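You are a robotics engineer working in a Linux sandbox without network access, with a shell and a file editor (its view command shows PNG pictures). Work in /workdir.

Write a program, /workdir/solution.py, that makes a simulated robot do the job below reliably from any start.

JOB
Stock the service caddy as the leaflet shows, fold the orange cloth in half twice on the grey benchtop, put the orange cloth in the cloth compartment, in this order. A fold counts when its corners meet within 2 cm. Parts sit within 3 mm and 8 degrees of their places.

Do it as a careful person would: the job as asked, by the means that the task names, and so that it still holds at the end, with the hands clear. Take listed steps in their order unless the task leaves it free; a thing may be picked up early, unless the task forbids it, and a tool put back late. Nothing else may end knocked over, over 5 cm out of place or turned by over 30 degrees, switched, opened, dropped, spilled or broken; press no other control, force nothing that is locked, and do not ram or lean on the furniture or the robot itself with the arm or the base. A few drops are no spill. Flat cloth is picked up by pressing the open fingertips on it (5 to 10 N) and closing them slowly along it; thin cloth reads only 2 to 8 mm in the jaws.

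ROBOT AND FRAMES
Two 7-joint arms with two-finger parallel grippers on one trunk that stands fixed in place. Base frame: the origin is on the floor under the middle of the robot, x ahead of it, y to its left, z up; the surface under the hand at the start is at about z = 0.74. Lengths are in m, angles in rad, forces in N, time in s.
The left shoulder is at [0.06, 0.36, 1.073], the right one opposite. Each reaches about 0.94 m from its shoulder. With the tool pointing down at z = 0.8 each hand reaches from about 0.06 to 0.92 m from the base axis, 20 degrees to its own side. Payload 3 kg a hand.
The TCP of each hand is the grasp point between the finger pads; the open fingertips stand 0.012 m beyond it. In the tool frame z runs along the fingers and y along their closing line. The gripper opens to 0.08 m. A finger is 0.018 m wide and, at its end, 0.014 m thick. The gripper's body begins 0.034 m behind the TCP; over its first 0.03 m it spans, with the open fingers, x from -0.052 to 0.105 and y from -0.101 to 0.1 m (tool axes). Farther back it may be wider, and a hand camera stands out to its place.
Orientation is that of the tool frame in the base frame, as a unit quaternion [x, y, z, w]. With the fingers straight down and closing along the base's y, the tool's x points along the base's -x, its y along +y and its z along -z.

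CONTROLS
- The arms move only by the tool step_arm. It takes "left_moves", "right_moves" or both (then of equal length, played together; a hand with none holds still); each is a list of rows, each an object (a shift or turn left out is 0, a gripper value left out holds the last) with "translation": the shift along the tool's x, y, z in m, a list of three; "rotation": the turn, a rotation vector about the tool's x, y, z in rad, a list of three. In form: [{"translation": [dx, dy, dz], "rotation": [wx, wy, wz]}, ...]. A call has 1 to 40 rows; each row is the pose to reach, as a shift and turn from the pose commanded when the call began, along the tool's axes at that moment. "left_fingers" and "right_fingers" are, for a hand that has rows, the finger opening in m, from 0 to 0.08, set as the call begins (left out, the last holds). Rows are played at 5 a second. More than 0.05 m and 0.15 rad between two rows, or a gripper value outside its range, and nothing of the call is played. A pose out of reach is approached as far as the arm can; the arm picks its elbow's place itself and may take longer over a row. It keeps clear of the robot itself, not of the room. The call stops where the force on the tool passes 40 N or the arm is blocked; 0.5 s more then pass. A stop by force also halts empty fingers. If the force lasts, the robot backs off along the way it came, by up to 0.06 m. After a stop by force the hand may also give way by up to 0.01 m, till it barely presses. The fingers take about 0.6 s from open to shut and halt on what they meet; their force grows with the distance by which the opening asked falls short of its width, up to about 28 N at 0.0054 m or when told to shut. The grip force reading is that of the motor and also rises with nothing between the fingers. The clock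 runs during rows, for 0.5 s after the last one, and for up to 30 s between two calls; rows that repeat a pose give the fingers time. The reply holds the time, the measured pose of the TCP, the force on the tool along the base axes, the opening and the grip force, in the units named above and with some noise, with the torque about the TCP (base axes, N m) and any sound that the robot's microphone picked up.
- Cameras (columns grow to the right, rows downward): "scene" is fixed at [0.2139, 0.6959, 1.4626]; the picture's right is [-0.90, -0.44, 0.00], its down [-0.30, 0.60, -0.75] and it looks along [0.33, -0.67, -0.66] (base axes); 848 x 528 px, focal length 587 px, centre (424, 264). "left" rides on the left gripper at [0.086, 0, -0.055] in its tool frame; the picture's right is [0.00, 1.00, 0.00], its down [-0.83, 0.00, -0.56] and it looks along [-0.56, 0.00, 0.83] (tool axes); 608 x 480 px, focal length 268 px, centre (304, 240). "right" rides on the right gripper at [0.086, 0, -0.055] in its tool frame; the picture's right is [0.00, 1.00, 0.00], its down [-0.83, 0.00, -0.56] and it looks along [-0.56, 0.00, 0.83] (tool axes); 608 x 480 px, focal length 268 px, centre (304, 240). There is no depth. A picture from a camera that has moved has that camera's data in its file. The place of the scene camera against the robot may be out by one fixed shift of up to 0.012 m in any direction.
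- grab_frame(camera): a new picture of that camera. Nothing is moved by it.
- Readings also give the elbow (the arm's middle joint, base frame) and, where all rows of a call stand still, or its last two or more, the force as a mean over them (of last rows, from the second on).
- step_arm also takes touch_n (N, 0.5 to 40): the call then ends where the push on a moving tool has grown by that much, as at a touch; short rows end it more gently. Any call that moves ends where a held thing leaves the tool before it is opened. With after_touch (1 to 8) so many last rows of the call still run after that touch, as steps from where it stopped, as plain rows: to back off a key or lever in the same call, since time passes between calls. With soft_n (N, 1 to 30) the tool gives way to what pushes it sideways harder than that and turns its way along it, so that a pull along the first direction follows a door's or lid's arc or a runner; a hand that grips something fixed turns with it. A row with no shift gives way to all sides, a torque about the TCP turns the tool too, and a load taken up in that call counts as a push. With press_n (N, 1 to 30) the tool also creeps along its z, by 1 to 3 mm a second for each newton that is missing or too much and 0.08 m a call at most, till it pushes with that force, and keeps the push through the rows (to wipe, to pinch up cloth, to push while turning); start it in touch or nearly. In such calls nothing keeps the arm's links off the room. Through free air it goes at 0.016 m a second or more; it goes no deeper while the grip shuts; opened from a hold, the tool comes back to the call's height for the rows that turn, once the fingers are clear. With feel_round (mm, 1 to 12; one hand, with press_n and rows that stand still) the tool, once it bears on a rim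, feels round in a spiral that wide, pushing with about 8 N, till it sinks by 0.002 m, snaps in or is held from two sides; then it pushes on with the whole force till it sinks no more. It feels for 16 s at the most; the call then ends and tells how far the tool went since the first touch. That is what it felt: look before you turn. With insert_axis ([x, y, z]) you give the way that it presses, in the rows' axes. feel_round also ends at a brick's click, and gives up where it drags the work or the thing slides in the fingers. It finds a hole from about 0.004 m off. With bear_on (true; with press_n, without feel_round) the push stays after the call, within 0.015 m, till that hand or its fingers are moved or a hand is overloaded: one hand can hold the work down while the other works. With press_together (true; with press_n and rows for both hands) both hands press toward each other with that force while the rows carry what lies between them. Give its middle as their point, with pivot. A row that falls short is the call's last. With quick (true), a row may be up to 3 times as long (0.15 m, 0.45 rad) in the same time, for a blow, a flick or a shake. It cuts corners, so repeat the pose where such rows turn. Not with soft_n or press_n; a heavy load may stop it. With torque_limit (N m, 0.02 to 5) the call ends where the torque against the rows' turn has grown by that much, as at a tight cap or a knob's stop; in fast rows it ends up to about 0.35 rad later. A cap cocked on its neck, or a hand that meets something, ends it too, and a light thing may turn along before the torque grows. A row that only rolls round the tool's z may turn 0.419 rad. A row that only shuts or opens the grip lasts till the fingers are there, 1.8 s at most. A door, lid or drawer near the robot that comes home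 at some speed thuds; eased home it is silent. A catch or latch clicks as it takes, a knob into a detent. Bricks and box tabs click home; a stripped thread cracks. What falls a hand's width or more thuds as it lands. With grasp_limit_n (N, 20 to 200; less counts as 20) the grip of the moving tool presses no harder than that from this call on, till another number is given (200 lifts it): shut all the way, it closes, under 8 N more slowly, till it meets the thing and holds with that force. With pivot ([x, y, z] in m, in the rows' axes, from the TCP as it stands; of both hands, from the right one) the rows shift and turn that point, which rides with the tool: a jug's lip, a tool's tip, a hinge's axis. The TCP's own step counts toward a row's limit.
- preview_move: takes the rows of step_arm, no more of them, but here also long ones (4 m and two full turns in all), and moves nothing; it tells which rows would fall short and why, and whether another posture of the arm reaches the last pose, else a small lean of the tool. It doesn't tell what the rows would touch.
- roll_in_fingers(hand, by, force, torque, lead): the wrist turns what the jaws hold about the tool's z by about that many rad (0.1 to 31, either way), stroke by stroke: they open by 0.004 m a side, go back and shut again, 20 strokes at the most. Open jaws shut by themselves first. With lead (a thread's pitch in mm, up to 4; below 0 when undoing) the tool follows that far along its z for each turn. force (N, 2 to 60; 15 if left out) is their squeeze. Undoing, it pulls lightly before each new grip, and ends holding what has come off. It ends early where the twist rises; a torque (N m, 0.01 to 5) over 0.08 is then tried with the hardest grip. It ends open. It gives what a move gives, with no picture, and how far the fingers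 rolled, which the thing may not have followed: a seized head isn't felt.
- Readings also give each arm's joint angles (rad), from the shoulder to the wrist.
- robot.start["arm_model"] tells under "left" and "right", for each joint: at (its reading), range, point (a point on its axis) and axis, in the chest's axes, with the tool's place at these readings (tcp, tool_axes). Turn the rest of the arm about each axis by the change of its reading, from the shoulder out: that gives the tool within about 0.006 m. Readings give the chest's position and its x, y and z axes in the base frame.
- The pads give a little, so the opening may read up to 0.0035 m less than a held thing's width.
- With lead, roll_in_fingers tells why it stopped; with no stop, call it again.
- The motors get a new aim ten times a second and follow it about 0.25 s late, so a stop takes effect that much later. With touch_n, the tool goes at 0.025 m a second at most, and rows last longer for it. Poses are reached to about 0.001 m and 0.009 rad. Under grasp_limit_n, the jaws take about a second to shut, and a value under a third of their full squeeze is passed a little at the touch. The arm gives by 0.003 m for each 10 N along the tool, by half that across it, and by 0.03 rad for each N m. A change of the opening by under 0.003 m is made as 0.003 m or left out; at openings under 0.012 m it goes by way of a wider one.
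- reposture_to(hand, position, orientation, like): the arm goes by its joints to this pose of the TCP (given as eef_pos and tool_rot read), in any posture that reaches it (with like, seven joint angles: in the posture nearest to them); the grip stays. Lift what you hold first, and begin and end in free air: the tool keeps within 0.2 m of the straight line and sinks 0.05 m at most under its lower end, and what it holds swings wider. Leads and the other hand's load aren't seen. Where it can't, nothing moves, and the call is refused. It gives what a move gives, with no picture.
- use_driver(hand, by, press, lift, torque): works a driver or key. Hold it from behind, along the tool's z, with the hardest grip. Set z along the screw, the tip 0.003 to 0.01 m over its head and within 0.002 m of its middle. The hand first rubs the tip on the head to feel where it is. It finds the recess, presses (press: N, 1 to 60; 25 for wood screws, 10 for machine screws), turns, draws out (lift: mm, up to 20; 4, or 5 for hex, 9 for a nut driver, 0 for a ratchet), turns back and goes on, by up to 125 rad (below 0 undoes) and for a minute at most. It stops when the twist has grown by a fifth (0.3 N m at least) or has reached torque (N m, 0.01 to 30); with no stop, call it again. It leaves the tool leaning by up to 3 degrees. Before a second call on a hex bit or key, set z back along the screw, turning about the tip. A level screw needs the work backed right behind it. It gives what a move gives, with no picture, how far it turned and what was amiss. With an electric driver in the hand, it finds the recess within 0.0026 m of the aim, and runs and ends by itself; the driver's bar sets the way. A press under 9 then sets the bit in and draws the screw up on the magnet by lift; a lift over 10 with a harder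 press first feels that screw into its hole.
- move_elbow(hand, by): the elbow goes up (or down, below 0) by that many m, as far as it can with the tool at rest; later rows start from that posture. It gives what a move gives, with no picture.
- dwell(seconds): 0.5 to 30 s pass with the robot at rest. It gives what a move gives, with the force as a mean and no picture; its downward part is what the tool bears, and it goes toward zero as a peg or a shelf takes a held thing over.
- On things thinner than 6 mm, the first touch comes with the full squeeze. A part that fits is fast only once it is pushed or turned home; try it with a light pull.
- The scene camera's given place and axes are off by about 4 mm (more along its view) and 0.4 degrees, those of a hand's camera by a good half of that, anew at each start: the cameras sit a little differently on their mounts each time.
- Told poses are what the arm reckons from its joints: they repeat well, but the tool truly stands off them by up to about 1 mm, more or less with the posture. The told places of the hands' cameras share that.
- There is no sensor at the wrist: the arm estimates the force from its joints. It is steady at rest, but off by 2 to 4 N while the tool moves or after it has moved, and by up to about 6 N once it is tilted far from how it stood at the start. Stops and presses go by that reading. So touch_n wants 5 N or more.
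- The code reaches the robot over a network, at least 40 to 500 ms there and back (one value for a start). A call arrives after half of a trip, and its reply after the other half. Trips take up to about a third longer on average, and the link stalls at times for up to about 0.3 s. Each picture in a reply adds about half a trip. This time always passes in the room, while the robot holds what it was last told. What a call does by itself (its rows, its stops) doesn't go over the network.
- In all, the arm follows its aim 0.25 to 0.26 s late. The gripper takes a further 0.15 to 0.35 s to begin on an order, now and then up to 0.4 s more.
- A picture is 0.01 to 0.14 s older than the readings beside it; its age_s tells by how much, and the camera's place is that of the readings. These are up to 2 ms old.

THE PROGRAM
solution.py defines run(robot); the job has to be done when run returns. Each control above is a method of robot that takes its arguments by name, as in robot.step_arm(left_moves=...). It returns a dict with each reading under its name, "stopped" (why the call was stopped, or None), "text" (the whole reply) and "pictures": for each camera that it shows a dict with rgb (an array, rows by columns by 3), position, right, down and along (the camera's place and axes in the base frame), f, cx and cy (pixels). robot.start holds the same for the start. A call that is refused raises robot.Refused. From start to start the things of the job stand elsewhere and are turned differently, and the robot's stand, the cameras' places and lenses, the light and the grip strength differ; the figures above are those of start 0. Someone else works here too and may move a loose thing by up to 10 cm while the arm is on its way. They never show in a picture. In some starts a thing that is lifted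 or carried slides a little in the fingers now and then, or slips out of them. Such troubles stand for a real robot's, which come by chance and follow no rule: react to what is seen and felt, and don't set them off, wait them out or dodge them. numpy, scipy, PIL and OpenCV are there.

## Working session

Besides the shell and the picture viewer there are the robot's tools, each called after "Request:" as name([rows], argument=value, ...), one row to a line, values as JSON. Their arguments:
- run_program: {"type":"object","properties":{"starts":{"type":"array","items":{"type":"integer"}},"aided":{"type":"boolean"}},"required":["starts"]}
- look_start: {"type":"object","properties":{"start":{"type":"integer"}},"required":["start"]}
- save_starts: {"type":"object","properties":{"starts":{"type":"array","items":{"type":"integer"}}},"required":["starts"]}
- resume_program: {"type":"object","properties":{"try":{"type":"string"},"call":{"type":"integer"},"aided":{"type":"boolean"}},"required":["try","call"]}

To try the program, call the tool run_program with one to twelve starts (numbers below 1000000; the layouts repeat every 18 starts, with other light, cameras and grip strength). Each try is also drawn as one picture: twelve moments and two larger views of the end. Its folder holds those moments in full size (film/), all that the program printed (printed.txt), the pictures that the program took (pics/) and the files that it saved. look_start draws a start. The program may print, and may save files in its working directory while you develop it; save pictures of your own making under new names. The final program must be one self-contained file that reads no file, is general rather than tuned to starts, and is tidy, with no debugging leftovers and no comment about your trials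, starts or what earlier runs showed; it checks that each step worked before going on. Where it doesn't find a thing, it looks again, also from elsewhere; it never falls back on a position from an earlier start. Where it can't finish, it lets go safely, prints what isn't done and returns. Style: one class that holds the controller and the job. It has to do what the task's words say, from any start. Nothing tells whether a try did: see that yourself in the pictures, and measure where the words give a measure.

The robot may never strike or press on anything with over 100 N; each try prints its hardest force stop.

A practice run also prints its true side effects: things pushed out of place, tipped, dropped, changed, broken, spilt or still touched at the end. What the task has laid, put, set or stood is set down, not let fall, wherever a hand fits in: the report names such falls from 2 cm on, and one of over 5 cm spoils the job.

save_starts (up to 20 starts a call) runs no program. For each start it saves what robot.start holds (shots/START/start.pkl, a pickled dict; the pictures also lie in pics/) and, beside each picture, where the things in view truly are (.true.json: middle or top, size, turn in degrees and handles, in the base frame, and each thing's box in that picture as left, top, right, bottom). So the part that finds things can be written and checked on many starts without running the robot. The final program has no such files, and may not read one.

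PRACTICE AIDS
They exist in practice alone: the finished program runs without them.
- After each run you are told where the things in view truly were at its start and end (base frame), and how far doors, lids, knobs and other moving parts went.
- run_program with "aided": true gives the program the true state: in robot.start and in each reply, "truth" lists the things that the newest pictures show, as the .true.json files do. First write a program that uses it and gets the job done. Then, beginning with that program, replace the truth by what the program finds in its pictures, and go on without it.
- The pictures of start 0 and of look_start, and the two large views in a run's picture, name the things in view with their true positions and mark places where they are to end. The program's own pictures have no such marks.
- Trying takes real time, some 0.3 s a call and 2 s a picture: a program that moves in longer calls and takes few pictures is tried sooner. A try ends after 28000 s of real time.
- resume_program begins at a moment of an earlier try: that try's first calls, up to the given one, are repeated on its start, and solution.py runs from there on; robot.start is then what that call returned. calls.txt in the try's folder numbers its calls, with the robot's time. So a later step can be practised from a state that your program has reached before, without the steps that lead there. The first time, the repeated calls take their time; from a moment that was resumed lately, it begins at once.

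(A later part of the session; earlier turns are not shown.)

```bash
cd /workdir; wc -l src/*.py; cat src/a_head.py src/d_ctrl.py
```

```text
   102 src/a_head.py
   239 src/b_geom.py
   401 src/c_see.py
   266 src/d_ctrl.py
   472 src/e_parts.py
   448 src/f_cloth.py
    12 src/z_run.py
  1940 total
"""Stock the service caddy, fold the orange cloth twice and lay it into the cloth compartment.

A tool pose is (x, y, z, yaw, pitch, roll) in the base frame. With all angles 0 the fingers
point down and close along y, and the hand camera is on the robot's side. A positive pitch
leans the fingertips away from the camera. The place of a thing is a 4 x 4 matrix.
"""
import itertools
import math
from types import SimpleNamespace as Bag

import cv2
import numpy as np
from scipy.ndimage import gaussian_filter1d, minimum_filter1d
from scipy.optimize import least_squares
from scipy.spatial.distance import cdist
from scipy.spatial.transform import Rotation

HANDS = ("left", "right")
OTHER = {"left": "right", "right": "left"}
SIDE = {"left": 1.0, "right": -1.0}
SHOULDER = {"left": np.array([0.06, 0.36, 1.073]), "right": np.array([0.06, -0.36, 1.073])}
UP = np.array([0.0, 0.0, 1.0])
FINGERTIP = 0.012
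ELBOW_ROOM = 0.03  # the least gap between the two arms
RIGHTING = 0.44  # the pitch at which a fallen part is taken, so that a quarter turn stands it up

BENCH_HEIGHT = 0.74
BENCH_SIZE = (0.58, 0.835)
WALL = 0.303  # from the middle of the bench
LEAFLET_WIDTH, LEAFLET_DEPTH = 0.42, 0.193
LEAFLET_FOOT, LEAFLET_TOP = (0.0, 0.003), (0.153, 0.265)  # (depth, height) of the sheet's edges
CADDY_SIZE = (0.316, 0.2, 0.024)
CADDY_FLOOR, SOCKET_RIM, SOCKET_WALL = 0.004, 0.0205, 0.0036
COMPARTMENT_MIDDLE, COMPARTMENT_SIZE = (-0.059, 0.0), 0.19
CLOTH_SIDE = 0.291
HALF = 0.144  # its width when it is folded
HEM_INSET = 0.013  # how far from its edges the cloth is pinched
PINCH = 0.04  # the opening with which the fingertips are set on it
CLOTH_PRESS = 6.5
JUT = 0.022  # how far the folded cloth is to stand over the bench's left edge, to be clamped there
CLAMP_GAP = 0.004  # between that edge and the fingertips that clamp it
CLAMP_DEPTH = 0.024  # how deep the hanging square is clamped
TUNE = Bag(side=0.016, lack=0.009, tol=0.006, middle=0.04, across=0, hard=6.5, share=0.58, press=6.5)
# The fingertips' courses as (distance, height), some with the hand's lean as a third number.
DRAW_OUT = ((0.055, 0.36), (0.13, 0.32), (0.3, 0.17), (0.43, 0.03), (0.46, 0.006))  # from where a tip hangs
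HANGING = (0.15, 0.32)  # this and the next two from the bench's near edge
COMB = ((-0.025, 0.32), (-0.025, 0.23), (0.01, 0.185), (0.05, 0.14), (0.1, 0.12))
COMB_DOUBLED = ((0.1, 0.18), (-0.025, 0.18), (-0.025, 0.1), (0, 0.08), (0.04, 0.06), (0.1, 0.05), (0.16, 0.04),
                (0.19, 0.025), (0.2, 0.008))
DRAG = ((-0.012, 0.03, -1.3), (-0.04, 0.075, -0.9), (-0.07, 0.1, -0.6))  # this and the next from its left edge
PEEL = ((-0.004, 0.03, -1.3), (0.016, 0.07, -0.8), (0.056, 0.12, -0.3), (0.076, 0.17, 0))
TURN_OVER = ((-0.11, 0.115, -0.1), (-0.06, 0.07, 0.1), (-0.03, 0.04, 0.2), (-0.01, 0.022, 0.3),
             (-0.01, 0.022, 0.3))  # from the place where the clamped end is to lie
STOW = ((0.26, 0.16, 0), (0.24, 0.1, 0.1), (0.15, 0.07, 0.2), (0.03, 0.055, 0.3), (-0.02, 0.04, 0.3),
        (-0.041, 0.02, 0.3), (-0.04, 0.014, 0.22))  # from the middle of the compartment

LID = 0.010  # tubes and pots have a darker lid; boxes have their label in the upper half
LABEL_FREE = 0.55  # the share of a part's picture that its label leaves to its colour at the least
# Hue (degrees), its tolerance and the least saturation, with the benchtop taken as grey.
COLOURS = {
    "red": (2, 9, 0.40), "brown": (20, 8, 0.28), "orange": (35, 12, 0.42), "yellow": (46.5, 6, 0.45),
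    "green": (138, 30, 0.22), "blue": (220, 18, 0.35), "purple": (265, 18, 0.26),
}


def solid(colour, size, bottom, top, bevel=0.0007):
    """An upright prism with blunt edges: a cylinder for one size (diameter), a box for two."""
    def ring(inset):
        if len(size) == 1:
            turn = np.linspace(0, 2 * math.pi, 24, endpoint=False)
            return np.c_[np.cos(turn), np.sin(turn)] * (size[0] / 2 - inset)
        return np.array([[1, 1], [-1, 1], [-1, -1], [1, -1]]) * (np.array(size) / 2 - inset - bevel / 2)

    levels = ((bevel, bottom), (0, bottom + bevel), (0, top - bevel), (bevel, top))
    points = np.vstack([np.c_[ring(inset), np.full(len(ring(0)), z)] for inset, z in levels])
    return Bag(colour=colour, round=len(size) == 1, size=np.resize(size, 2), ring=ring(0),
               bottom=bottom, top=top, points=points)


def part(name, socket, hold, *solids):
    """A part, its socket's place in the caddy and the height at which it is held."""
    body, key = solids[0], next(s for s in solids if s.colour != "white")
    return Bag(name=name, socket=socket, hold=hold, solids=solids, body=body, key=key, round=body.round,
               bottle=body.round and len(solids) > 1, size=body.size,
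               height=solids[-1].top, points=np.vstack([s.points for s in solids]))


# The leaflet's steps, in their order.
PARTS = (
    part("white cleaner bottle", (0.128, 0.0702), 0.050,
         solid("white", [0.028], 0, 0.0613), solid("red", [0.0156], 0.0613, 0.072)),
    part("black battery pack", (0.128, 0.0234), 0.048,
         solid("black", [0.016, 0.030], 0, 0.056), solid("white", [0.007, 0.011], 0.056, 0.0593)),
    part("green screw tube", (0.128, -0.0234), 0.046, solid("green", [0.0218], 0, 0.058)),
    part("brown oil bottle", (0.128, -0.0702), 0.043,
         solid("brown", [0.025], 0, 0.0495), solid("white", [0.0124], 0.0495, 0.060)),
    part("yellow grease pot", (0.066, 0.0702), 0.036, solid("yellow", [0.0309], 0, 0.040)),
    part("purple fuse box", (0.066, 0.0234), 0.037, solid("purple", [0.018, 0.024], 0, 0.040)),
    part("blue servo tester", (0.066, -0.0234), 0.041,
         solid("blue", [0.017, 0.032], 0, 0.046), solid("black", [0.0097], 0.046, 0.0544)),
    part("red horn box", (0.066, -0.0702), 0.037, solid("red", [0.024, 0.028], 0, 0.042)),
)


class CaddyJob:
    """The controller of the two arms and the job that it does."""

    def __init__(self, robot):
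        self.robot = robot
        self.reading = robot.start
        self.mount = {hand: np.eye(4) for hand in HANDS}
        self.grey = {}
        self.table = BENCH_HEIGHT
        self.bench = self.caddy = self.leaflet = None
        self.places, self.last_seen, self.refuted, self.barred = {}, {}, [], []
        self.mishap = False
        self.stocked = set()
        self.held = {hand: None for hand in HANDS}
        self.heap = np.zeros((0, 3))
        self.chance = np.random.default_rng(0)

    # ------------------------------------------------------------ moving

    def tool(self, hand):
        turn = Rotation.from_quat(self.reading[hand + "_tool_rot"]).as_rotvec()
        return place(self.reading[hand + "_eef_pos"], turn)

    def pose(self, hand):
        return tool_pose(hand, self.tool(hand))

    def opening(self, hand):
        return self.reading[hand + "_grip_width"]

    def rows(self, hand, poses):
        back = np.linalg.inv(self.tool(hand))
        steps = [back @ tool_place(pose) for pose in poses]
        return [{"translation": m[:3, 3].tolist(), "rotation": Rotation.from_matrix(m[:3, :3]).as_rotvec().tolist()}
                for m in steps]

    def move(self, ways, step=0.04, grips=None, **options):
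        """Take each hand through its list of poses, together. False if something stopped them."""
        tracks = {hand: [self.pose(hand)] for hand in ways}
        for goals in zip(*ways.values()):
            count = max(steps_between(tracks[hand][-1], goal, step) for hand, goal in zip(ways, goals))
            for hand, goal in zip(ways, goals):
                tracks[hand] += list(np.linspace(tracks[hand][-1], goal, count + 1)[1:])
        options.update({hand + "_fingers": float(width) for hand, width in (grips or {}).items()})
        tracks = {hand: track[1:] for hand, track in tracks.items()}
        while any(tracks.values()):
            count = 20 if any(abs(t[:40][-1][3] - t[0][3]) > 2.6 for t in tracks.values()) else 40
            moves = {hand + "_moves": self.rows(hand, track[:count]) for hand, track in tracks.items()}
            self.reading = self.robot.step_arm(**moves, **options)
            if self.reading["stopped"]:
                return False
            tracks = {hand: track[count:] for hand, track in tracks.items()}
            if any(t and np.linalg.norm((t[0] - self.pose(hand))[:3]) > 0.048 for hand, t in tracks.items()):
                return False
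        return True

    def grip(self, widths, rows=5, **options):
        options.update({hand + "_fingers": float(width) for hand, width in widths.items()})
        self.reading = self.robot.step_arm(**{hand + "_moves": [{}] * rows for hand in widths}, **options)

    def near(self, hand, pose, tolerance=0.004):
        gap = self.pose(hand) - pose
        return np.linalg.norm(gap[:3]) < tolerance and np.linalg.norm(wrap(gap[3:])) < 10 * tolerance

    def room(self, points, target=None):
        """How far each point is from the leaflet, the wall and the parts other than a target."""
        gaps = [leaflet_distance(self.leaflet, points), WALL - carry(np.linalg.inv(self.bench), points)[:, 0]]
        if target is not None:
            gaps.append(caddy_distance(self.caddy, points))
        for thing in PARTS:
            if thing.name in self.places and thing is not target:
                gaps += [solid_distance(shape, self.places[thing.name], points) for shape in thing.solids]
        return np.min(gaps, axis=0)

    def clearance(self, hand, poses, opening, target=None, lenient=False):
        """The least gap between the arm and the room over these poses; -1 if one is out of reach."""
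        tips = np.vstack(fingers(opening, np.vstack([PAD, KNUCKLE])))
        if self.held[hand] is not None:
            tips = np.vstack([tips, carry(self.held[hand].matrix, self.held[hand].thing.points[::3])])
        points, radii, lowest = [], [], np.inf
        for pose in poses:
            reached, balls = arm_shape(hand, pose)
            if not reached and not lenient:
                return -1.0
            matrix = tool_place(pose)
            body = carry(matrix, HAND_BODY)
            points += [carry(matrix, tips), body, balls[:, :3]]
            radii += [np.zeros(len(tips) + len(body)), balls[:, 3]]
            lowest = min(lowest, body[:, 2].min(), (balls[:, 2] - balls[:, 3]).min())
        return min((self.room(np.vstack(points), target) - np.concatenate(radii)).min(), lowest - self.table)

    def routes(self, hand, start, goal):
        """Lists of poses to pass between two poses, the plainest first."""
        def raised(pose, z):
            return shifted(pose, UP * max(0.0, z - pose[2]))

        def drawn_back(pose, x):
            return shifted(pose, [min(0.0, x - pose[0]), 0, 0])

        cruise = self.table + 0.095 + (self.held[hand].thing.hold if self.held[hand] else 0.005)
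        for z in (cruise, cruise + 0.06):
            a, b = raised(start, z), raised(goal, z)
            yield from ([a, b], [a, np.r_[a[:3], b[3:]], b], [a, np.r_[b[:3], a[3:]], b])
            for x in self.leaflet[0, 3] - np.array([0.0, 0.06, 0.12]):
                yield [a, drawn_back(a, x), drawn_back(b, x), b]
            middle = np.array([self.leaflet[0, 3] - 0.14, SIDE[hand] * 0.06, z])
            yield [a, np.r_[middle, a[3:]], np.r_[middle, a[3], 0, 0], np.r_[middle, b[3], 0, 0], np.r_[middle, b[3:]], b]
        yield [raised(start, self.table + 0.35), raised(goal, self.table + 0.35)]

    def travel(self, hand, goal, opening=None):
        """Go to a pose in free air, round the leaflet and over everything else."""
        start, width = self.pose(hand), max(self.opening(hand), opening or 0)
        wanted = min(0.015, self.clearance(hand, [start, goal], width, lenient=True) - 0.001)
        best, best_route = -np.inf, None
        for route in self.routes(hand, start, goal):
            corners = [start] + route + [goal]
            poses = np.vstack([np.linspace(a, b, steps_between(a, b, 0.02, 0.2) + 1)[1:]
                               for a, b in zip(corners, corners[1:])])
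            gap = self.clearance(hand, poses, width, lenient=True)
            merit = min(0.0, gap - wanted) - 0.002 * sum(not arm_shape(hand, pose)[0] for pose in poses)
            if merit > best and gap > min(wanted, 0.003) - 0.002:
                best, best_route = merit, route
            if best == 0:
                break
        if best_route is None:
            return False
        arrived = self.move({hand: best_route + [goal]}, grips=None if opening is None else {hand: opening})
        if arrived and not self.near(hand, goal) and self.near(hand, goal, 0.03):
            self.move({hand: [goal, goal]})
        return self.near(hand, goal, 0.008)

    def parking(self, hand):
        return pose_at((0.38, 0.47 if hand == "left" else self.bench[1, 3] - 0.42, self.table + 0.26))

    def park(self, hand):
        if not self.near(hand, self.parking(hand), 0.03):
            self.travel(hand, self.parking(hand))

    # ------------------------------------------------------------ looking

    def look(self, hand):
        """A picture from a hand, with the benchtop's colour as 1 and the hand itself blanked."""
        shot = self.robot.grab_frame(camera=hand)["pictures"][hand]
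        told = place(shot["position"])
        told[:3, :3] = Rotation.from_matrix(np.c_[shot["right"], shot["down"], shot["along"]]).as_matrix()
        view = Bag(hand=hand, told=told, camera=told @ self.mount[hand], maps={},
                   focal=np.array([shot["f"], shot["cx"] - 0.5, shot["cy"] - 0.5]),
                   rgb=cv2.GaussianBlur(shot["rgb"].astype(np.float32), (0, 0), 0.6))
        own = [points for shape in (PAD, np.vstack([PAD[PAD[:, 2] < 0], KNUCKLE]))
               for points in fingers(self.opening(hand), shape)]
        view = without(view, [carry(self.tool(hand), points) for points in own])
        view.rgb[425:] = np.nan
        if self.bench is None:
            spots = block((0.42, -0.24, self.table), (0.55, 0.16, self.table), 0.01)
        else:
            spots = carry(self.bench, block((-0.27, -0.16, 0), (0.27, 0.4, 0), 0.01))
            spots = spots[leaflet_distance(self.leaflet, spots) > 0.02]
        tones = sample(view.rgb, pixels(view, spots))
        tones = tones[np.isfinite(tones[:, 0])]
        tones = tones[np.ptp(tones, axis=1) < 0.3 * tones.max(1, initial=0)]
        if hand in self.grey:
            relative = tones / self.grey[hand]
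            tones = tones[(np.ptp(relative, axis=1) < 0.12 * relative.max(1, initial=0)) & (relative[:, 1] > 0.5)]
        if len(tones) > 40:
            self.grey[hand] = np.median(tones, axis=0)
        view.rgb /= self.grey.get(hand, np.nanmedian(view.rgb[::8, ::8], axis=(0, 1)))
        return view

    def find_caddy(self, view, around, span, turn):
        """The caddy's place within a span and turn of the given one, and the share of its rims met."""
        points, directions = socket_outline()
        rims, holes = [(points + inset * np.cross(UP, directions))[::3] for inset in (0.0018, 0.009)]

        def light_on_dark(v):
            light = np.nan_to_num(v.rgb.mean(2), nan=1.0)
            floor = cv2.morphologyEx(light, cv2.MORPH_OPEN, np.ones((11, 11)))
            return cv2.GaussianBlur((light - floor) * ramp(floor, 0.8, 0.55), (0, 0), 1.0) + 0 * v.rgb[..., 0]

        origins = around[:3, 3] + block((-span, -span, 0), (span, span, 0), 0.003)
        yaws = heading(around[:2, 0]) + np.linspace(-turn, turn, 2 * round(turn / 0.05) + 1)
        rough, = sweep([view], light_on_dark, rims, holes, origins, yaws)
        return refine([view], rough, socket_outline, (0.005, 0.005, 0.005, 0, 0, 0.03), (4, 3, 2), True)

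    def find_leaflet(self, views):
        points, directions = leaflet_outline()
        normal = unit(np.array([-LEAFLET_TOP[1], 0, LEAFLET_TOP[0]]))
        inside, outside = [(points + inset * np.cross(normal, directions))[::2] for inset in (0.005, -0.007)]

        def paper(v):
            warmth = np.clip(6 * np.log((v.rgb[..., 0] + 0.1) / (v.rgb[..., 2] + 0.1)), -0.2, 0.4)
            light = v.rgb[..., 1].clip(0, 1.6)
            return cv2.GaussianBlur(0.2 + warmth * ramp(light, 0.5, 0.9) + 0.4 * light, (0, 0), 1.0)

        origins = lattice(np.arange(0.48, 0.9, 0.006), np.arange(-0.32, 0.15, 0.006), [self.table])
        guesses = sweep(views, paper, inside, outside, origins, np.arange(-0.12, 0.13, 0.03), 4)
        views = [Bag(**{**vars(view), "rgb": np.dstack([paper(view)] * 3)}) for view in views]
        return max((refine(views, guess, leaflet_outline, (0.01, 0.01, 0, 0, 0, 0.03), (9, 5, 3, 2), True)
                    for guess in guesses), key=lambda fit: fit[1])

    def find_bench(self, views):
        points, directions = bench_outline()
        inward = np.cross(UP, directions)
        expected = np.r_[carry(self.caddy, [0.0875, 0.278, 0])[:2], self.table]

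        def coolness(v):
            return 4 * np.log((v.rgb[..., 2] + 0.1) / (v.rgb[..., 0] + 0.1)) + v.rgb[..., 1]

        origins = expected + block((-0.1, -0.1, 0), (0.1, 0.1, 0), 0.004)
        rough, = sweep(views, coolness, points + 0.004 * inward, points - 0.004 * inward, origins,
                       [heading(self.caddy[:2, 0])])
        return refine(views, rough, bench_outline, (0.005, 0.005, 0, 0, 0, 0.01), (4, 2), True)

    def calibrate(self, hand, views, with_caddy):
        """Find how the camera sits on its mount, and with it the caddy, from views of the sockets."""
        mount, caddy, points = self.mount[hand], self.caddy, socket_outline()[0][::6]
        spread = np.r_[0.002, 0.002, 0.003, [0.002] * 3, np.array([0.005, 0.005, 0.001, 0.02]) * (with_caddy or 1e-3)]
        seen = [pixels(view, carry(self.find_caddy(view, caddy, 0.024, 0)[0], points)) for view in views]

        def arrange(state, view):
            return (view.told @ mount @ place(state[:3], state[3:6]),
                    place(state[6:9]) @ caddy @ place((0, 0, 0), state[9]))

        def misses(scaled):
            setups = [arrange(scaled * spread, view) for view in views]
            return np.r_[np.ravel([project(camera, view.focal, carry(matrix, points)) - spots
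                                   for (camera, matrix), view, spots in zip(setups, views, seen)]), scaled]

        start = least_squares(misses, np.zeros(len(spread)), loss="soft_l1").x * spread
        state, share = fit_edges(views, arrange, socket_outline, spread, (4, 3, 2, 2), True, start)
        if share > 0.55:
            self.mount[hand] = mount @ place(state[:3], state[3:6])
            self.caddy = arrange(state, views[0])[1]
            self.table = self.bench[2, 3] = self.leaflet[2, 3] = self.caddy[2, 3]
        return share

    def survey(self):
        """Find the caddy, the leaflet and the bench, and calibrate both hand cameras."""
        self.move({hand: [np.r_[self.pose(hand)[:2], 1.1, self.pose(hand)[3:]]] for hand in HANDS})
        for aside in (0, -0.07, 0.06):
            views = []
            for x, pitch in ((0.44, -0.3), (0.5, 0.4), (0.58, -0.15)):
                self.move({hand: [pose_at((x, SIDE[hand] * 0.26 - 0.08 + aside, 1.1), 0, pitch)] for hand in HANDS})
                views += [self.look(hand) for hand in HANDS]
            self.caddy, caddy_share = self.find_caddy(views[-1], place((0.53, -0.42, self.table)), 0.2, 0.15)
            leaflet, leaflet_share = self.find_leaflet(views)
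            bench, bench_share = self.find_bench(views)
            if min(caddy_share, leaflet_share, bench_share) > 0.4:
                break
        else:
            raise RuntimeError("the caddy, the leaflet or the bench cannot be made out")
        self.leaflet, self.bench, self.caddy[2, 3] = leaflet, bench, self.table
        self.park("left")
        sockets = carry(self.caddy, [0.097, 0, SOCKET_RIM])
        for hand, stands in (("right", ((0.2, 0, -0.35), (0.2, 0, 0.25), (0.19, 1.57, 0.1), (0.19, 2.3, -0.3))),
                             ("left", ((0.3, -1.1, 0.5), (0.24, -1.1, 0.5)))):
            views = []
            for distance, yaw, pitch in stands:
                poses = [viewing(sockets, distance + more, yaw, pitch) for more in np.arange(0, 0.3, 0.02)]
                pose = next((p for p in poses if self.clearance(hand, [p], 0.08) > 0.02), None)
                if pose is not None and self.travel(hand, pose):
                    views.append(self.look(hand))
            if self.calibrate(hand, views, hand == "right") <= 0.55 and hand == "right":
                raise RuntimeError("the sockets cannot be measured")
            if hand == "right":
                self.park(hand)
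```

```bash
cd /workdir; cat src/f_cloth.py src/z_run.py
```

```text
    # ------------------------------------------------------------ handling the cloth

    def free_top(self):
        """The corners (near right, far left) of the benchtop between its edges, the leaflet and the caddy."""
        foot = carry(self.leaflet, lattice([0], [-LEAFLET_WIDTH / 2, LEAFLET_WIDTH / 2], [0]))[:, 0].mean()
        right = carry(self.caddy, rectangle(CADDY_SIZE))[:, 1].max()
        near, left, _ = carry(self.bench, [-BENCH_SIZE[0] / 2, BENCH_SIZE[1] / 2, 0])
        return np.array([near, right]), np.array([min(foot, near + 0.42), left])

    def over(self, spot, height=0.0):
        """The TCP's place when the fingertips are this high over a spot of the bench."""
        return np.r_[spot[:2], self.table + FINGERTIP + height]

    def aloof(self, poses):
        """Poses above these, from which the hands come to them and to which they withdraw."""
        aside = 0.08 * (len(poses) - 1)
        return kept_apart({hand: pose_at(self.over(pose[:2] + [0, SIDE[hand] * aside], 0.16), pose[3])
                           for hand, pose in poses.items()})

    def passable(self, stops, margin=0.005):
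        """Whether the hands can go through these poses without coming near the room or each other."""
        for a, b in zip(stops, stops[1:]):
            count = max(steps_between(a[hand], b[hand], 0.03, 0.25) for hand in a)
            tracks = {hand: np.linspace(a[hand], b[hand], count + 1)[1:] for hand in a}
            if any(self.clearance(hand, track, PINCH, "cloth", True) < margin for hand, track in tracks.items()):
                return False
            if len(a) > 1 and any(arms_gap(dict(zip(tracks, poses))) < 0.02 for poses in zip(*tracks.values())):
                return False
        return True

    def follow(self, stops, step=0.04, **options):
        """Take the hands through a list of poses by hand. True if they arrive."""
        return (self.move({hand: [stop[hand] for stop in stops] for hand in stops[0]}, step, **options)
                and all(self.near(hand, pose, 0.008) for hand, pose in stops[-1].items()))

    def outline(self, views, height=0.002):
        """The outline of the orange patch that the views show at a height over the bench; None if there is none."""
        parts = [carry(self.places[thing.name], thing.points) for thing in PARTS if thing.name in self.stocked]
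        views = [without(view, parts) for view in views]
        low, high = self.free_top()
        axes = [np.arange(a, b, 0.001) for a, b in zip(low - [0.02, 0.24], high + [0.1, 0.06])]
        spots = lattice(*axes, [self.table + height])
        shown = np.fmin.reduce([sample(likeness(view, "orange"), pixels(view, spots)) for view in views])
        self.views = views
        return traced(shown.reshape(len(axes[0]), -1) > 0.5, spots[0, :2], 0.001)

    def unwind(self, hand):
        """Bring an arm whose shoulder has wound up back to the posture it began in."""
        first = np.array(self.robot.start[hand + "_joint angles"])
        for _ in range(2):
            joints = np.array(self.reading[hand + "_joint angles"])
            if (np.abs(joints - first)[:3] < (1.1, 0.6, 1.1)).all():
                return
            try:
                self.reading = self.robot.reposture_to(hand=hand, position=self.reading[hand + "_eef_pos"],
                                                       orientation=self.reading[hand + "_tool_rot"], like=first.tolist())
            except self.robot.Refused:
                self.reading = self.robot.move_elbow(hand=hand, by=0.2)
            self.log("unwound", hand, joints, self.reading[hand + "_joint angles"], self.pose(hand), self.reading["stopped"])

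    def overview(self):
        """Pictures of the free benchtop from both hands."""
        low, high = self.free_top()
        goals = {hand: viewing(np.r_[(low + high) / 2 + [0, SIDE[hand] * 0.16], self.table], 0.36, 0, -0.25) for hand in HANDS}
        risen = {hand: shifted(self.pose(hand), UP * max(0, self.table + 0.17 - self.pose(hand)[2])) for hand in HANDS}
        self.follow([risen, goals], grips={hand: PINCH for hand in HANDS})
        for hand in HANDS:
            if self.pose(hand)[2] > self.table + 0.2:
                self.unwind(hand)
        return [self.look(hand) for hand in HANDS]

    def see_compartment(self):
        """The outline of the cloth as a look down on its compartment shows it; None if it shows none."""
        middle = carry(self.caddy, np.r_[COMPARTMENT_MIDDLE, 0])
        poses = [at_ease("right", viewing(middle, distance, 0, -0.45)) for distance in (0.26, 0.3, 0.35)]
        view = self.view_from("right", poses)
        return None if view is None else self.outline([view], 0.012)

    def see_cloth(self):
        """The outline of the cloth, wherever it lies; None if it is not to be seen."""
        ring = self.outline(self.overview())
        return self.see_compartment() if ring is None else ring

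    def pinch_options(self, hand, spot, yaw):
        """The ways to pinch at a spot that the room allows, the best first: upright and with this yaw."""
        reach, found = spot - SHOULDER[hand][:2], []
        for turn, pitch in itertools.product(np.arange(-8, 8) * math.pi / 8, (0, 0.2, 0.4, 0.55, -0.2, -0.35)):
            pose = tool_pose(hand, tool_place(pose_at(self.over(spot), yaw + turn, pitch)))
            twist = SIDE[hand] * (pose[3] - 0.6 * heading(reach)) + 0.4
            tips = carry(tool_place(pose), np.vstack(fingers(PINCH, np.zeros((1, 3)))))
            if (abs(twist) < 1.9 and self.edge_distance(tips).min() > 0
                    and self.clearance(hand, [pose, shifted(pose, UP * 0.03)], PINCH, "cloth") > 0.008):
                cost = abs(wrap(turn, 0, math.pi)) + 2 * abs(pitch) + 0.3 * abs(twist) + 3 * np.linalg.norm(reach)
                found.append(Bag(hand=hand, pose=pose, cost=cost, balls=hand_balls(hand, pose)))
        return sorted(found, key=lambda option: option.cost)

    def pinch_poses(self, holds):
        """The best poses, by hand, to pinch the cloth at one or two spots; None if there are none."""
        choices = []
        for hands in itertools.permutations(HANDS, len(holds)):
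            if sum(SIDE[hand] * spot[1] for hand, (spot, _) in zip(hands, holds)) > -0.04 or len(holds) == 1:
                choices += itertools.product(*[self.pinch_options(hand, *hold) for hand, hold in zip(hands, holds)])
        choices = (choice for choice in sorted(choices, key=lambda options: sum(option.cost for option in options))
                   if len(choice) == 1 or gap_between(choice[0].balls, choice[1].balls) > ELBOW_ROOM)
        for choice in itertools.islice(choices, 8):
            poses = {option.hand: option.pose for option in choice}
            if self.passable([{hand: self.pose(hand) for hand in poses}, self.aloof(poses), lifted(poses, 0.03)]):
                return poses
        return None

    def pinch(self, poses, opening):
        """Pinch the cloth up with these hands. If one of them misses it, all let go."""
        for hand in set(HANDS) - set(poses):
            self.park(hand)
        taken = self.follow([self.aloof(poses), lifted(poses, 0.03)], grips={hand: opening for hand in poses})
        for hand, pose in poses.items():
            taken = taken and (self.gather(hand, pose, opening) or self.gather(hand, pose, opening + 0.014))
        if not taken:
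            self.release(list(poses))
        return taken

    def holds_cloth(self, hand):
        return 0.0005 < self.opening(hand) < 0.015

    def gather(self, hand, pose, opening):
        """Press the open fingertips on the cloth and close them along it. True if they hold it well."""
        if abs(self.opening(hand) - opening) > 0.005:
            self.move({hand: [shifted(pose, UP * 0.03)]}, 0.015)
            self.grip({hand: opening}, 4)
        self.move({hand: [shifted(pose, UP * 0.003)]}, 0.005, touch_n=10)
        self.grip({hand: opening}, 3, press_n=TUNE.press)
        self.grip({hand: 0}, 2, press_n=TUNE.press)
        if self.reading["stopped"]:
            self.grip({hand: 0})
        return self.holds_cloth(hand) and self.opening(hand) > 0.001

    def release(self, hands, opening=PINCH):
        """Open the fingers, high enough for their tips to clear the bench, and withdraw them."""
        poses = {hand: self.pose(hand) for hand in hands}
        sunk = {hand: self.table + 0.002 - carry(tool_place(pose), np.vstack(fingers(opening, PAD)))[:, 2].min()
                for hand, pose in poses.items()}
        self.move({hand: [shifted(pose, UP * max(0, sunk[hand]))] * 4 for hand, pose in poses.items()},
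                  grips={hand: opening for hand in hands})
        low = max(pose[2] for pose in poses.values()) < self.table + 0.12
        self.follow([lifted(poses, 0.025), lifted(poses, 0.05)] + ([self.aloof(poses)] if low else []))

    def lead(self, stops, step=0.025):
        """Take the cloth through a list of poses by hand. True if all these hands arrive with it."""
        return self.follow(stops, step) and all(self.holds_cloth(hand) for hand in stops[0])

    def keep_hold(self):
        """After a mishap, hang the cloth high from the hand that holds it best. Returns that hand, or None."""
        holder = max(filter(self.holds_cloth, HANDS), key=self.opening, default=None)
        for hand in HANDS:
            if hand != holder and self.opening(hand) < 0.015:
                self.release([hand])
        if holder is not None:
            self.park(OTHER[holder])
            pose = self.pose(holder)
            high = at_ease(holder, pose_at(self.over(pose, 0.41), pose[3]))
            self.follow([{holder: shifted(pose, UP * min(0.1, high[2] - pose[2]))}, {holder: high}], 0.025)
        return holder

    def hang(self, hands, bulk, spot, length, yaw=None, slack=0.03):
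        """Peel the held cloth off the bench from over its bulk, till it hangs free over the spot."""
        start = {hand: self.pose(hand) for hand in hands}
        middle = np.mean([pose[:2] for pose in start.values()], axis=0)
        turn = wrap(math.pi / 2 - heading(start["left"] - start["right"])) if len(hands) > 1 else 0.0
        bulk = np.clip(bulk, *[corner + inset for corner, inset in zip(self.free_top(), (0.1, -0.1))])
        course = np.array([np.r_[middle, 0.02, 0], np.r_[(middle + bulk) / 2, 0.3 * length, 0.2],
                           np.r_[(middle + 3 * bulk) / 4, 0.6 * length, 0.5],
                           np.r_[(bulk + spot) / 2, 0.9 * length, 0.8], np.r_[spot, length, 1]])
        stops = [lifted(start, 0.02)]
        for x, y, height, share in subdivided(course, 3):
            poses = {}
            for hand, pose in start.items():
                goal = SIDE[hand] * np.clip(SIDE[hand] * (pose[3] + turn), -2.0, 0.9) if yaw is None else yaw
                offset = carry(place((x, y, 0), share * turn), np.r_[(pose[:2] - middle) * (1 - slack * share), 0])
                poses[hand] = pose_at(self.over(offset, height), pose[3] + share * (goal - pose[3]),
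                                      *pose[4:] * max(0, 1 - 3 * share))
            stops.append(kept_apart(poses))
        return self.lead(stops + stops[-1:] * 6)

    def trail(self, hand, start, way, course):
        """Take the cloth by one hand from a spot this way through a course of (distance, height), and let it go."""
        yaw = -SIDE[hand] * 0.6
        laid = self.lead([{hand: at_ease(hand, pose_at(self.over(start + distance * np.array(way), height), yaw))}
                          for distance, height in course], 0.02)
        self.release([hand])
        return laid

    def take_cloth(self, plans):
        """Pinch the cloth as the first of these plans that the room allows has it. Returns that plan, or None."""
        for plan in plans:
            poses = self.pinch_poses(plan.holds)
            if poses is not None:
                plan.hands = list(poses)
                self.log("PLAN", plan)
                TUNE.press = TUNE.hard if plan.kind == "middle" else CLOTH_PRESS
                return plan if self.pinch(poses, TUNE.middle if plan.kind == "middle" else PINCH) else None
        return None

    def tip_plans(self, ring, way=(0, 0), inset=0.023):
        """Single spots to pinch: first the tips that are sharp, stick out and lie this way."""
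        def merit(tip):
            out = ring[tip[0]] - ring.mean(0)
            return 3 * np.linalg.norm(out) + 5 * out @ way - 0.5 * max(0.0, tip[1] - 1.6) + 0.1 * self.chance.normal()

        indices = [index for index, _ in sorted(tips_of(ring), key=merit, reverse=True)] + list(range(0, len(ring), 30))
        return [Bag(kind="tip", holds=[tip_hold(ring, index, inset)]) for index in indices]

    def shift_cloth(self):
        """Lift the cloth off whatever it may hide, and heap it up on the freest spot of the bench."""
        ring = self.see_cloth()
        plan = None if ring is None else self.take_cloth(self.tip_plans(ring))
        if plan is None:
            return False
        (hand,), bulk, (low, high) = plan.hands, ring.mean(0), self.free_top()
        spots = block(np.r_[low + 0.13, self.table + 0.02], np.r_[high - [0.1, 0.13], self.table + 0.02], 0.01)
        spot = spots[np.argmax(np.minimum(self.room(spots), np.linalg.norm(spots[:, :2] - bulk, axis=1) - 0.09))]
        if self.hang([hand], bulk, bulk, 0.395, -SIDE[hand] * 0.6) or self.keep_hold():
            start = self.pose(hand)[:2]
            self.trail(hand, start, spot[:2] - start, ((0, 0.45), (1, 0.45), (1, 0.25), (1, 0.05)))
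        self.mishap, self.refuted = True, []
        return True

    # ------------------------------------------------------------ opening the cloth

    def opening_plans(self, ring, done):
        """The ways to get on with the cloth after the steps done, the best first.

        Hung from a tip, the cloth trails a corner. Hung taut between two hands and combed, it
        trails a corner or a whole hem. Once it lies flat from a hem to its middle, it can be folded.
        """
        last, plans = done[-1], []
        openness = signed_area(ring) / CLOTH_SIDE**2
        if last in ("stocking", "mishap") and openness < 0.45:
            return self.tip_plans(ring, self.chance.normal(size=2))
        if last in ("second fold", "stowing"):
            return self.tip_plans(ring, (-1, -1), 0.045)
        hem = near_hem(ring)
        holds = middle_holds(ring, hem) if hem.neat and openness > 0.6 else None
        if holds is not None:
            plans.append(Bag(kind="middle", hem=hem, holds=holds))
        if hem.whole and last not in HANDS and done[-3:] != ["hem"] * 3:
            holds = hem_holds(hem, 0.034 if openness < 0.55 else HEM_INSET)
            inward = hem.along * max(0, 0.014 - self.edge_distance(np.r_[holds[0][0], 0]))
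            plans.append(Bag(kind="hem", hem=hem, holds=[(holds[0][0] + inward, holds[0][1]), holds[1]]))
        patience = 2 if openness < 0.5 else 5
        if any(step not in ("pair", "hem") for step in done[-patience:]) and done[-3:] != ["hem"] * 3:
            plans += [Bag(kind="pair", holds=[tip_hold(ring, index) for index in pair])
                      for pair in tip_pairs(ring, (0, SIDE[last] / 10) if last in HANDS else (-1, 0))[:8]]
        return plans + self.tip_plans(ring)

    def hanging_spot(self, hand):
        """Where the cloth hangs from this hand before it is drawn across the bench."""
        low, high = self.free_top()
        return np.array([max(0.42, low[0] + 0.15), high[1] - 0.04 if hand == "left" else low[1] + 0.05])

    def draw_out(self, hand):
        """Lay the cloth that hangs from one hand across the bench: its lowest corner trails."""
        return self.trail(hand, self.hanging_spot(hand), (0, -SIDE[hand]), ((0, 0.395),) + DRAW_OUT)

    def abreast(self, middle, width, course):
        """Poses for the hands side by side, through a course of (distance from the near edge, height)."""
        edge = self.free_top()[0][0]
        yaws = {hand: self.pose(hand)[3] for hand in HANDS}
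        return [kept_apart({hand: pose_at(self.over((edge + distance, middle + SIDE[hand] * width / 2), height), yaws[hand])
                            for hand in HANDS}) for distance, height in course]

    def lay_out(self, bulk, widest):
        """Hang the cloth taut between the hands, comb it over the bench's near edge and lay it down."""
        low, high = self.free_top()
        middle = np.clip(0, low[1] + 0.28, high[1] - 0.24)
        if not self.hang(HANDS, bulk, np.array([low[0] + HANGING[0], middle]), HANGING[1]):
            return False
        taut = not self.follow(self.abreast(middle, widest, [HANGING]), 0.005, touch_n=7)
        width = self.pose("left")[1] - self.pose("right")[1] - 0.01 * taut
        self.log("#s%.0f" % (1e3 * width))
        if not all(self.holds_cloth(hand) for hand in HANDS):
            return False
        for end in np.arange(0.3, 0.15, -0.01):
            laying = self.abreast(middle, width, ((0.2, 0.12), (min(0.22, end), 0.12), (min(0.27, end), 0.06), (end, 0.008)))
            if self.passable(laying, 0.02):
                break
        if not self.lead(self.abreast(middle, width, (HANGING,) + COMB) + laying):
            return False
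        self.release(HANDS)
        return True

    def open_cloth(self, ring, done):
        """Work the cloth open by one step, or fold it if it lies flat. Returns the name of that step."""
        plan, bulk = self.take_cloth(self.opening_plans(ring, done)), ring.mean(0)
        if plan is None:
            return "mishap"
        spots, hand = np.array([spot for spot, _ in plan.holds]), plan.hands[0]
        if plan.kind == "middle":
            return "first fold" if self.fold_once(spots.mean(0)) else "mishap"
        if plan.kind == "tip":
            hung = self.hang([hand], bulk, self.hanging_spot(hand), 0.395, -SIDE[hand] * 0.6)
            return hand if hung and self.draw_out(hand) else "mishap"
        widest = math.dist(*spots) + CLOTH_SIDE - plan.hem.width if plan.kind == "hem" else 0.38
        return plan.kind if self.lay_out(bulk, widest) else "mishap"

    # ------------------------------------------------------------ folding and stowing the cloth

    def fold_once(self, bulk):
        """Lift the cloth by its middle, comb its halves together and lay them down by the bench's left edge."""
        low, high = self.free_top()
        middle = high[1] + JUT - CLOTH_SIDE / 2
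        if not (self.hang(HANDS, bulk, np.array([low[0] + COMB_DOUBLED[0][0], middle]), COMB_DOUBLED[0][1], slack=0.01)
                and self.lead(self.abreast(middle, CLOTH_SIDE - 2 * HEM_INSET - 0.004, COMB_DOUBLED), 0.02)):
            return False
        self.release(HANDS)
        return True

    def crosswise(self, start, way, course):
        """Poses for the left hand's fingertips from a spot this way through a course of (distance, height, roll)."""
        return [{"left": backed(pose_at(np.r_[start + distance * way, self.table + height], heading(square_to(way)), 0, roll),
                                FINGERTIP)} for distance, height, roll in course]

    def clamp(self, corners, share=0.5):
        """Clamp all layers of the folded cloth where it stands over the bench's left edge, with the left hand level.

        share is how far along its left side. Returns the spot of the bench's edge, the way into the cloth
        and the length that is clamped; None if it fails.
        """
        end, way = corners[0] + share * (corners[1] - corners[0]), unit(corners[2] - corners[1])
        leaf = -self.edge_distance(np.r_[end, 0]) - CLAMP_GAP
        self.log("#leaf %.0f" % (1e3 * leaf))
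        if not 0.002 < leaf < 0.034:
            return None
        edge, level = end + (leaf + CLAMP_GAP) * way, -math.pi / 2
        approach = self.crosswise(edge, way, ((-0.1, 0.22, -0.8), (-0.065, 0.032, level), (-0.045, 0, level)))
        self.park("right")
        if (self.follow(approach, grips={"left": 0.07})
                and self.follow(self.crosswise(edge, way, [(-CLAMP_GAP, 0, level)] * 2), 0.01, touch_n=12)):
            self.grip({"left": 0})
            self.log("#w%.1f" % (1e3 * self.opening("left")))
            if self.holds_cloth("left"):
                return Bag(end=end, edge=edge, way=way, leaf=leaf)
        self.grip({"left": 0.07})
        self.follow(approach[::-1])
        return None

    def clamped_length(self, view):
        """How far the cloth reaches in between the left hand's fingers, as the view shows it beside them."""
        spots = carry(self.tool("left"), lattice([-0.02, -0.016, 0.016, 0.02], [0], FINGERTIP - np.arange(0.0005, 0.04, 0.001)))
        return 0.04 * np.mean(sample(likeness(view, "orange"), pixels(view, spots)) > 0.5)

    def fold_again(self, corners):
        """Draw the oblong's left half off the bench and turn it over onto the right half. True if it was let go there."""
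        hold = self.clamp(corners, TUNE.share)
        if hold is None or not self.lead(self.crosswise(hold.edge, hold.way, DRAG), 0.015):
            return False
        watching = viewing(np.r_[hold.edge + 0.02 * hold.way, self.table], 0.29, math.pi / 2, 0.2)
        self.travel("right", at_ease("right", watching), 0.08)
        distance, height, roll = DRAG[-1]
        missing = 0.025
        for _ in range(4):
            distance -= missing
            if not self.lead(self.crosswise(hold.edge, hold.way, [(distance, height, roll)] * 2), 0.01):
                return False
            view = self.look("right")
            ring = self.outline([view])
            if ring is None:
                return False
            near, far = [corner_of(ring, (x, -1)).tip for x in (-0.7, 0.7)]
            missing = min(0.03, self.edge_distance(np.r_[(near + far) / 2, 0]) + JUT - HALF - 0.002)
            self.log("#j%.0f L%.0f" % (1e3 * (JUT - missing), 1e3 * self.clamped_length(view)))
            if missing < 0.005:
                break
        self.park("right")
        way = square_to(unit(near - far))
        target = near + math.dist(hold.end, corners[1]) * square_to(way) - self.clamped_length(view) * way
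        if not self.lead(self.crosswise(hold.edge, hold.way, [(-0.03, 0.125, -0.4)]) + self.crosswise(target, way, TURN_OVER), 0.02):
            return False
        self.grip({"left": 0.05}, 4)
        pose = self.pose("left")
        self.move({"left": [backed(pose, 0.03), shifted(backed(pose, 0.05), UP * 0.08)]}, 0.02)
        return True

    def hand_over(self, hold):
        """Hang the clamped square from the left hand, and take it by its side with the right. True if that holds it."""
        low, high = self.free_top()
        top = pose_at((max(0.42, low[0] + 0.13), min(0.03, high[1] - 0.2), self.table + 0.27), -math.pi / 2, 0.15)
        if not self.lead(self.crosswise(hold.edge, hold.way, PEEL) + [{"left": top}] * 2, 0.02):
            return False
        side = carry(tool_place(top), [CLAMP_DEPTH - HALF / 2, 0, FINGERTIP - hold.leaf + HALF / 2])
        taking = backed(pose_at(side, math.pi / 2, math.pi / 2 - top[4]), FINGERTIP)
        before = pose_at(backed(taking, 0.1)[:3] + [0, -0.05, 0.03], math.pi / 2, 0.6)
        if not (self.follow([{"right": before}, {"right": backed(taking, 0.07)}], grips={"right": 0.08})
                and self.follow([{"right": taking}] * 2, 0.015)):
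            return False
        self.grip({"right": 0})
        self.log("#w%.1f" % (1e3 * self.opening("right")))
        if not self.holds_cloth("right"):
            return False
        self.grip({"left": 0.05}, 4)
        self.follow([{"left": shifted(top, UP * 0.04)}, {"left": shifted(top, [0, 0.2, 0.08])}])
        return self.lead([{"right": pose_at(taking[:3], math.pi / 2)}] * 3)

    def stow(self, corners):
        """Trail the square over the caddy's wall into the compartment. True if it was let go there."""
        hold = self.clamp(corners)
        if hold is None or not self.hand_over(hold):
            return False
        poses = [pose_at(self.over(carry(self.caddy, np.r_[np.add(COMPARTMENT_MIDDLE, (-0.007, distance)), 0]), height),
                         heading(self.caddy[:2, 0]), 0, roll) for distance, height, roll in STOW]
        if not self.lead([{"right": at_ease("right", pose)} for pose in poses], 0.02):
            return False
        self.release(["right"], 0.03)
        return True

    def stowed(self):
        """Whether a look from above shows the cloth as a neat square inside its compartment."""
        ring = self.see_compartment()
        square = None if ring is None else oblong_of(ring, HALF)
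        self.log("#in", self.fig(square))
        if square is None or np.abs(square.excess).max() > 0.013:
            return False
        local = carry(np.linalg.inv(self.caddy), np.c_[ring, np.full(len(ring), self.table)])
        return np.abs(local[:, :2] - COMPARTMENT_MIDDLE).max() < COMPARTMENT_SIZE / 2 + 0.002

    def pack_cloth(self, done=None):
        """Fold the cloth twice and stow it. Where a step has not come out right, the folding begins anew."""
        bench, share = refine(self.overview(), self.bench, bench_outline, (0.003, 0.003, 0, 0, 0, 0.005), (4, 2, 1.5), True)
        if share > 0.5:
            self.bench = bench
        done = done or ["stocking"]
        for _ in range(70):
            ring = self.see_cloth()
            if ring is None:
                raise RuntimeError("the cloth is not to be seen")
            oblong, square = oblong_of(ring, CLOTH_SIDE), oblong_of(ring, HALF)
            if done[-1] == "first fold" and oblong is not None and np.abs(oblong.excess[::2]).max() < 0.008 and oblong.lack[2] < 0.009:
                done.append("second fold" if self.fold_again(oblong.corners) else "mishap")
            elif done[-1] == "second fold" and square is not None and np.abs(square.excess).max() < 0.013 and square.lack[2] < 0.011:
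                done.append("stowing")
                if self.stow(square.corners) and self.stowed():
                    return
            else:
                done.append(self.open_cloth(ring, done))
            holder = self.keep_hold()
            if holder is not None:
                done.append(holder if self.draw_out(holder) else "mishap")
        raise RuntimeError("the cloth could not be folded and stowed")

    # ------------------------------------------------------------ the job

    def run(self):
        self.survey()
        self.scan()
        for thing in PARTS:
            self.stock(thing)


def run(robot):
    CaddyJob(robot).run()
```

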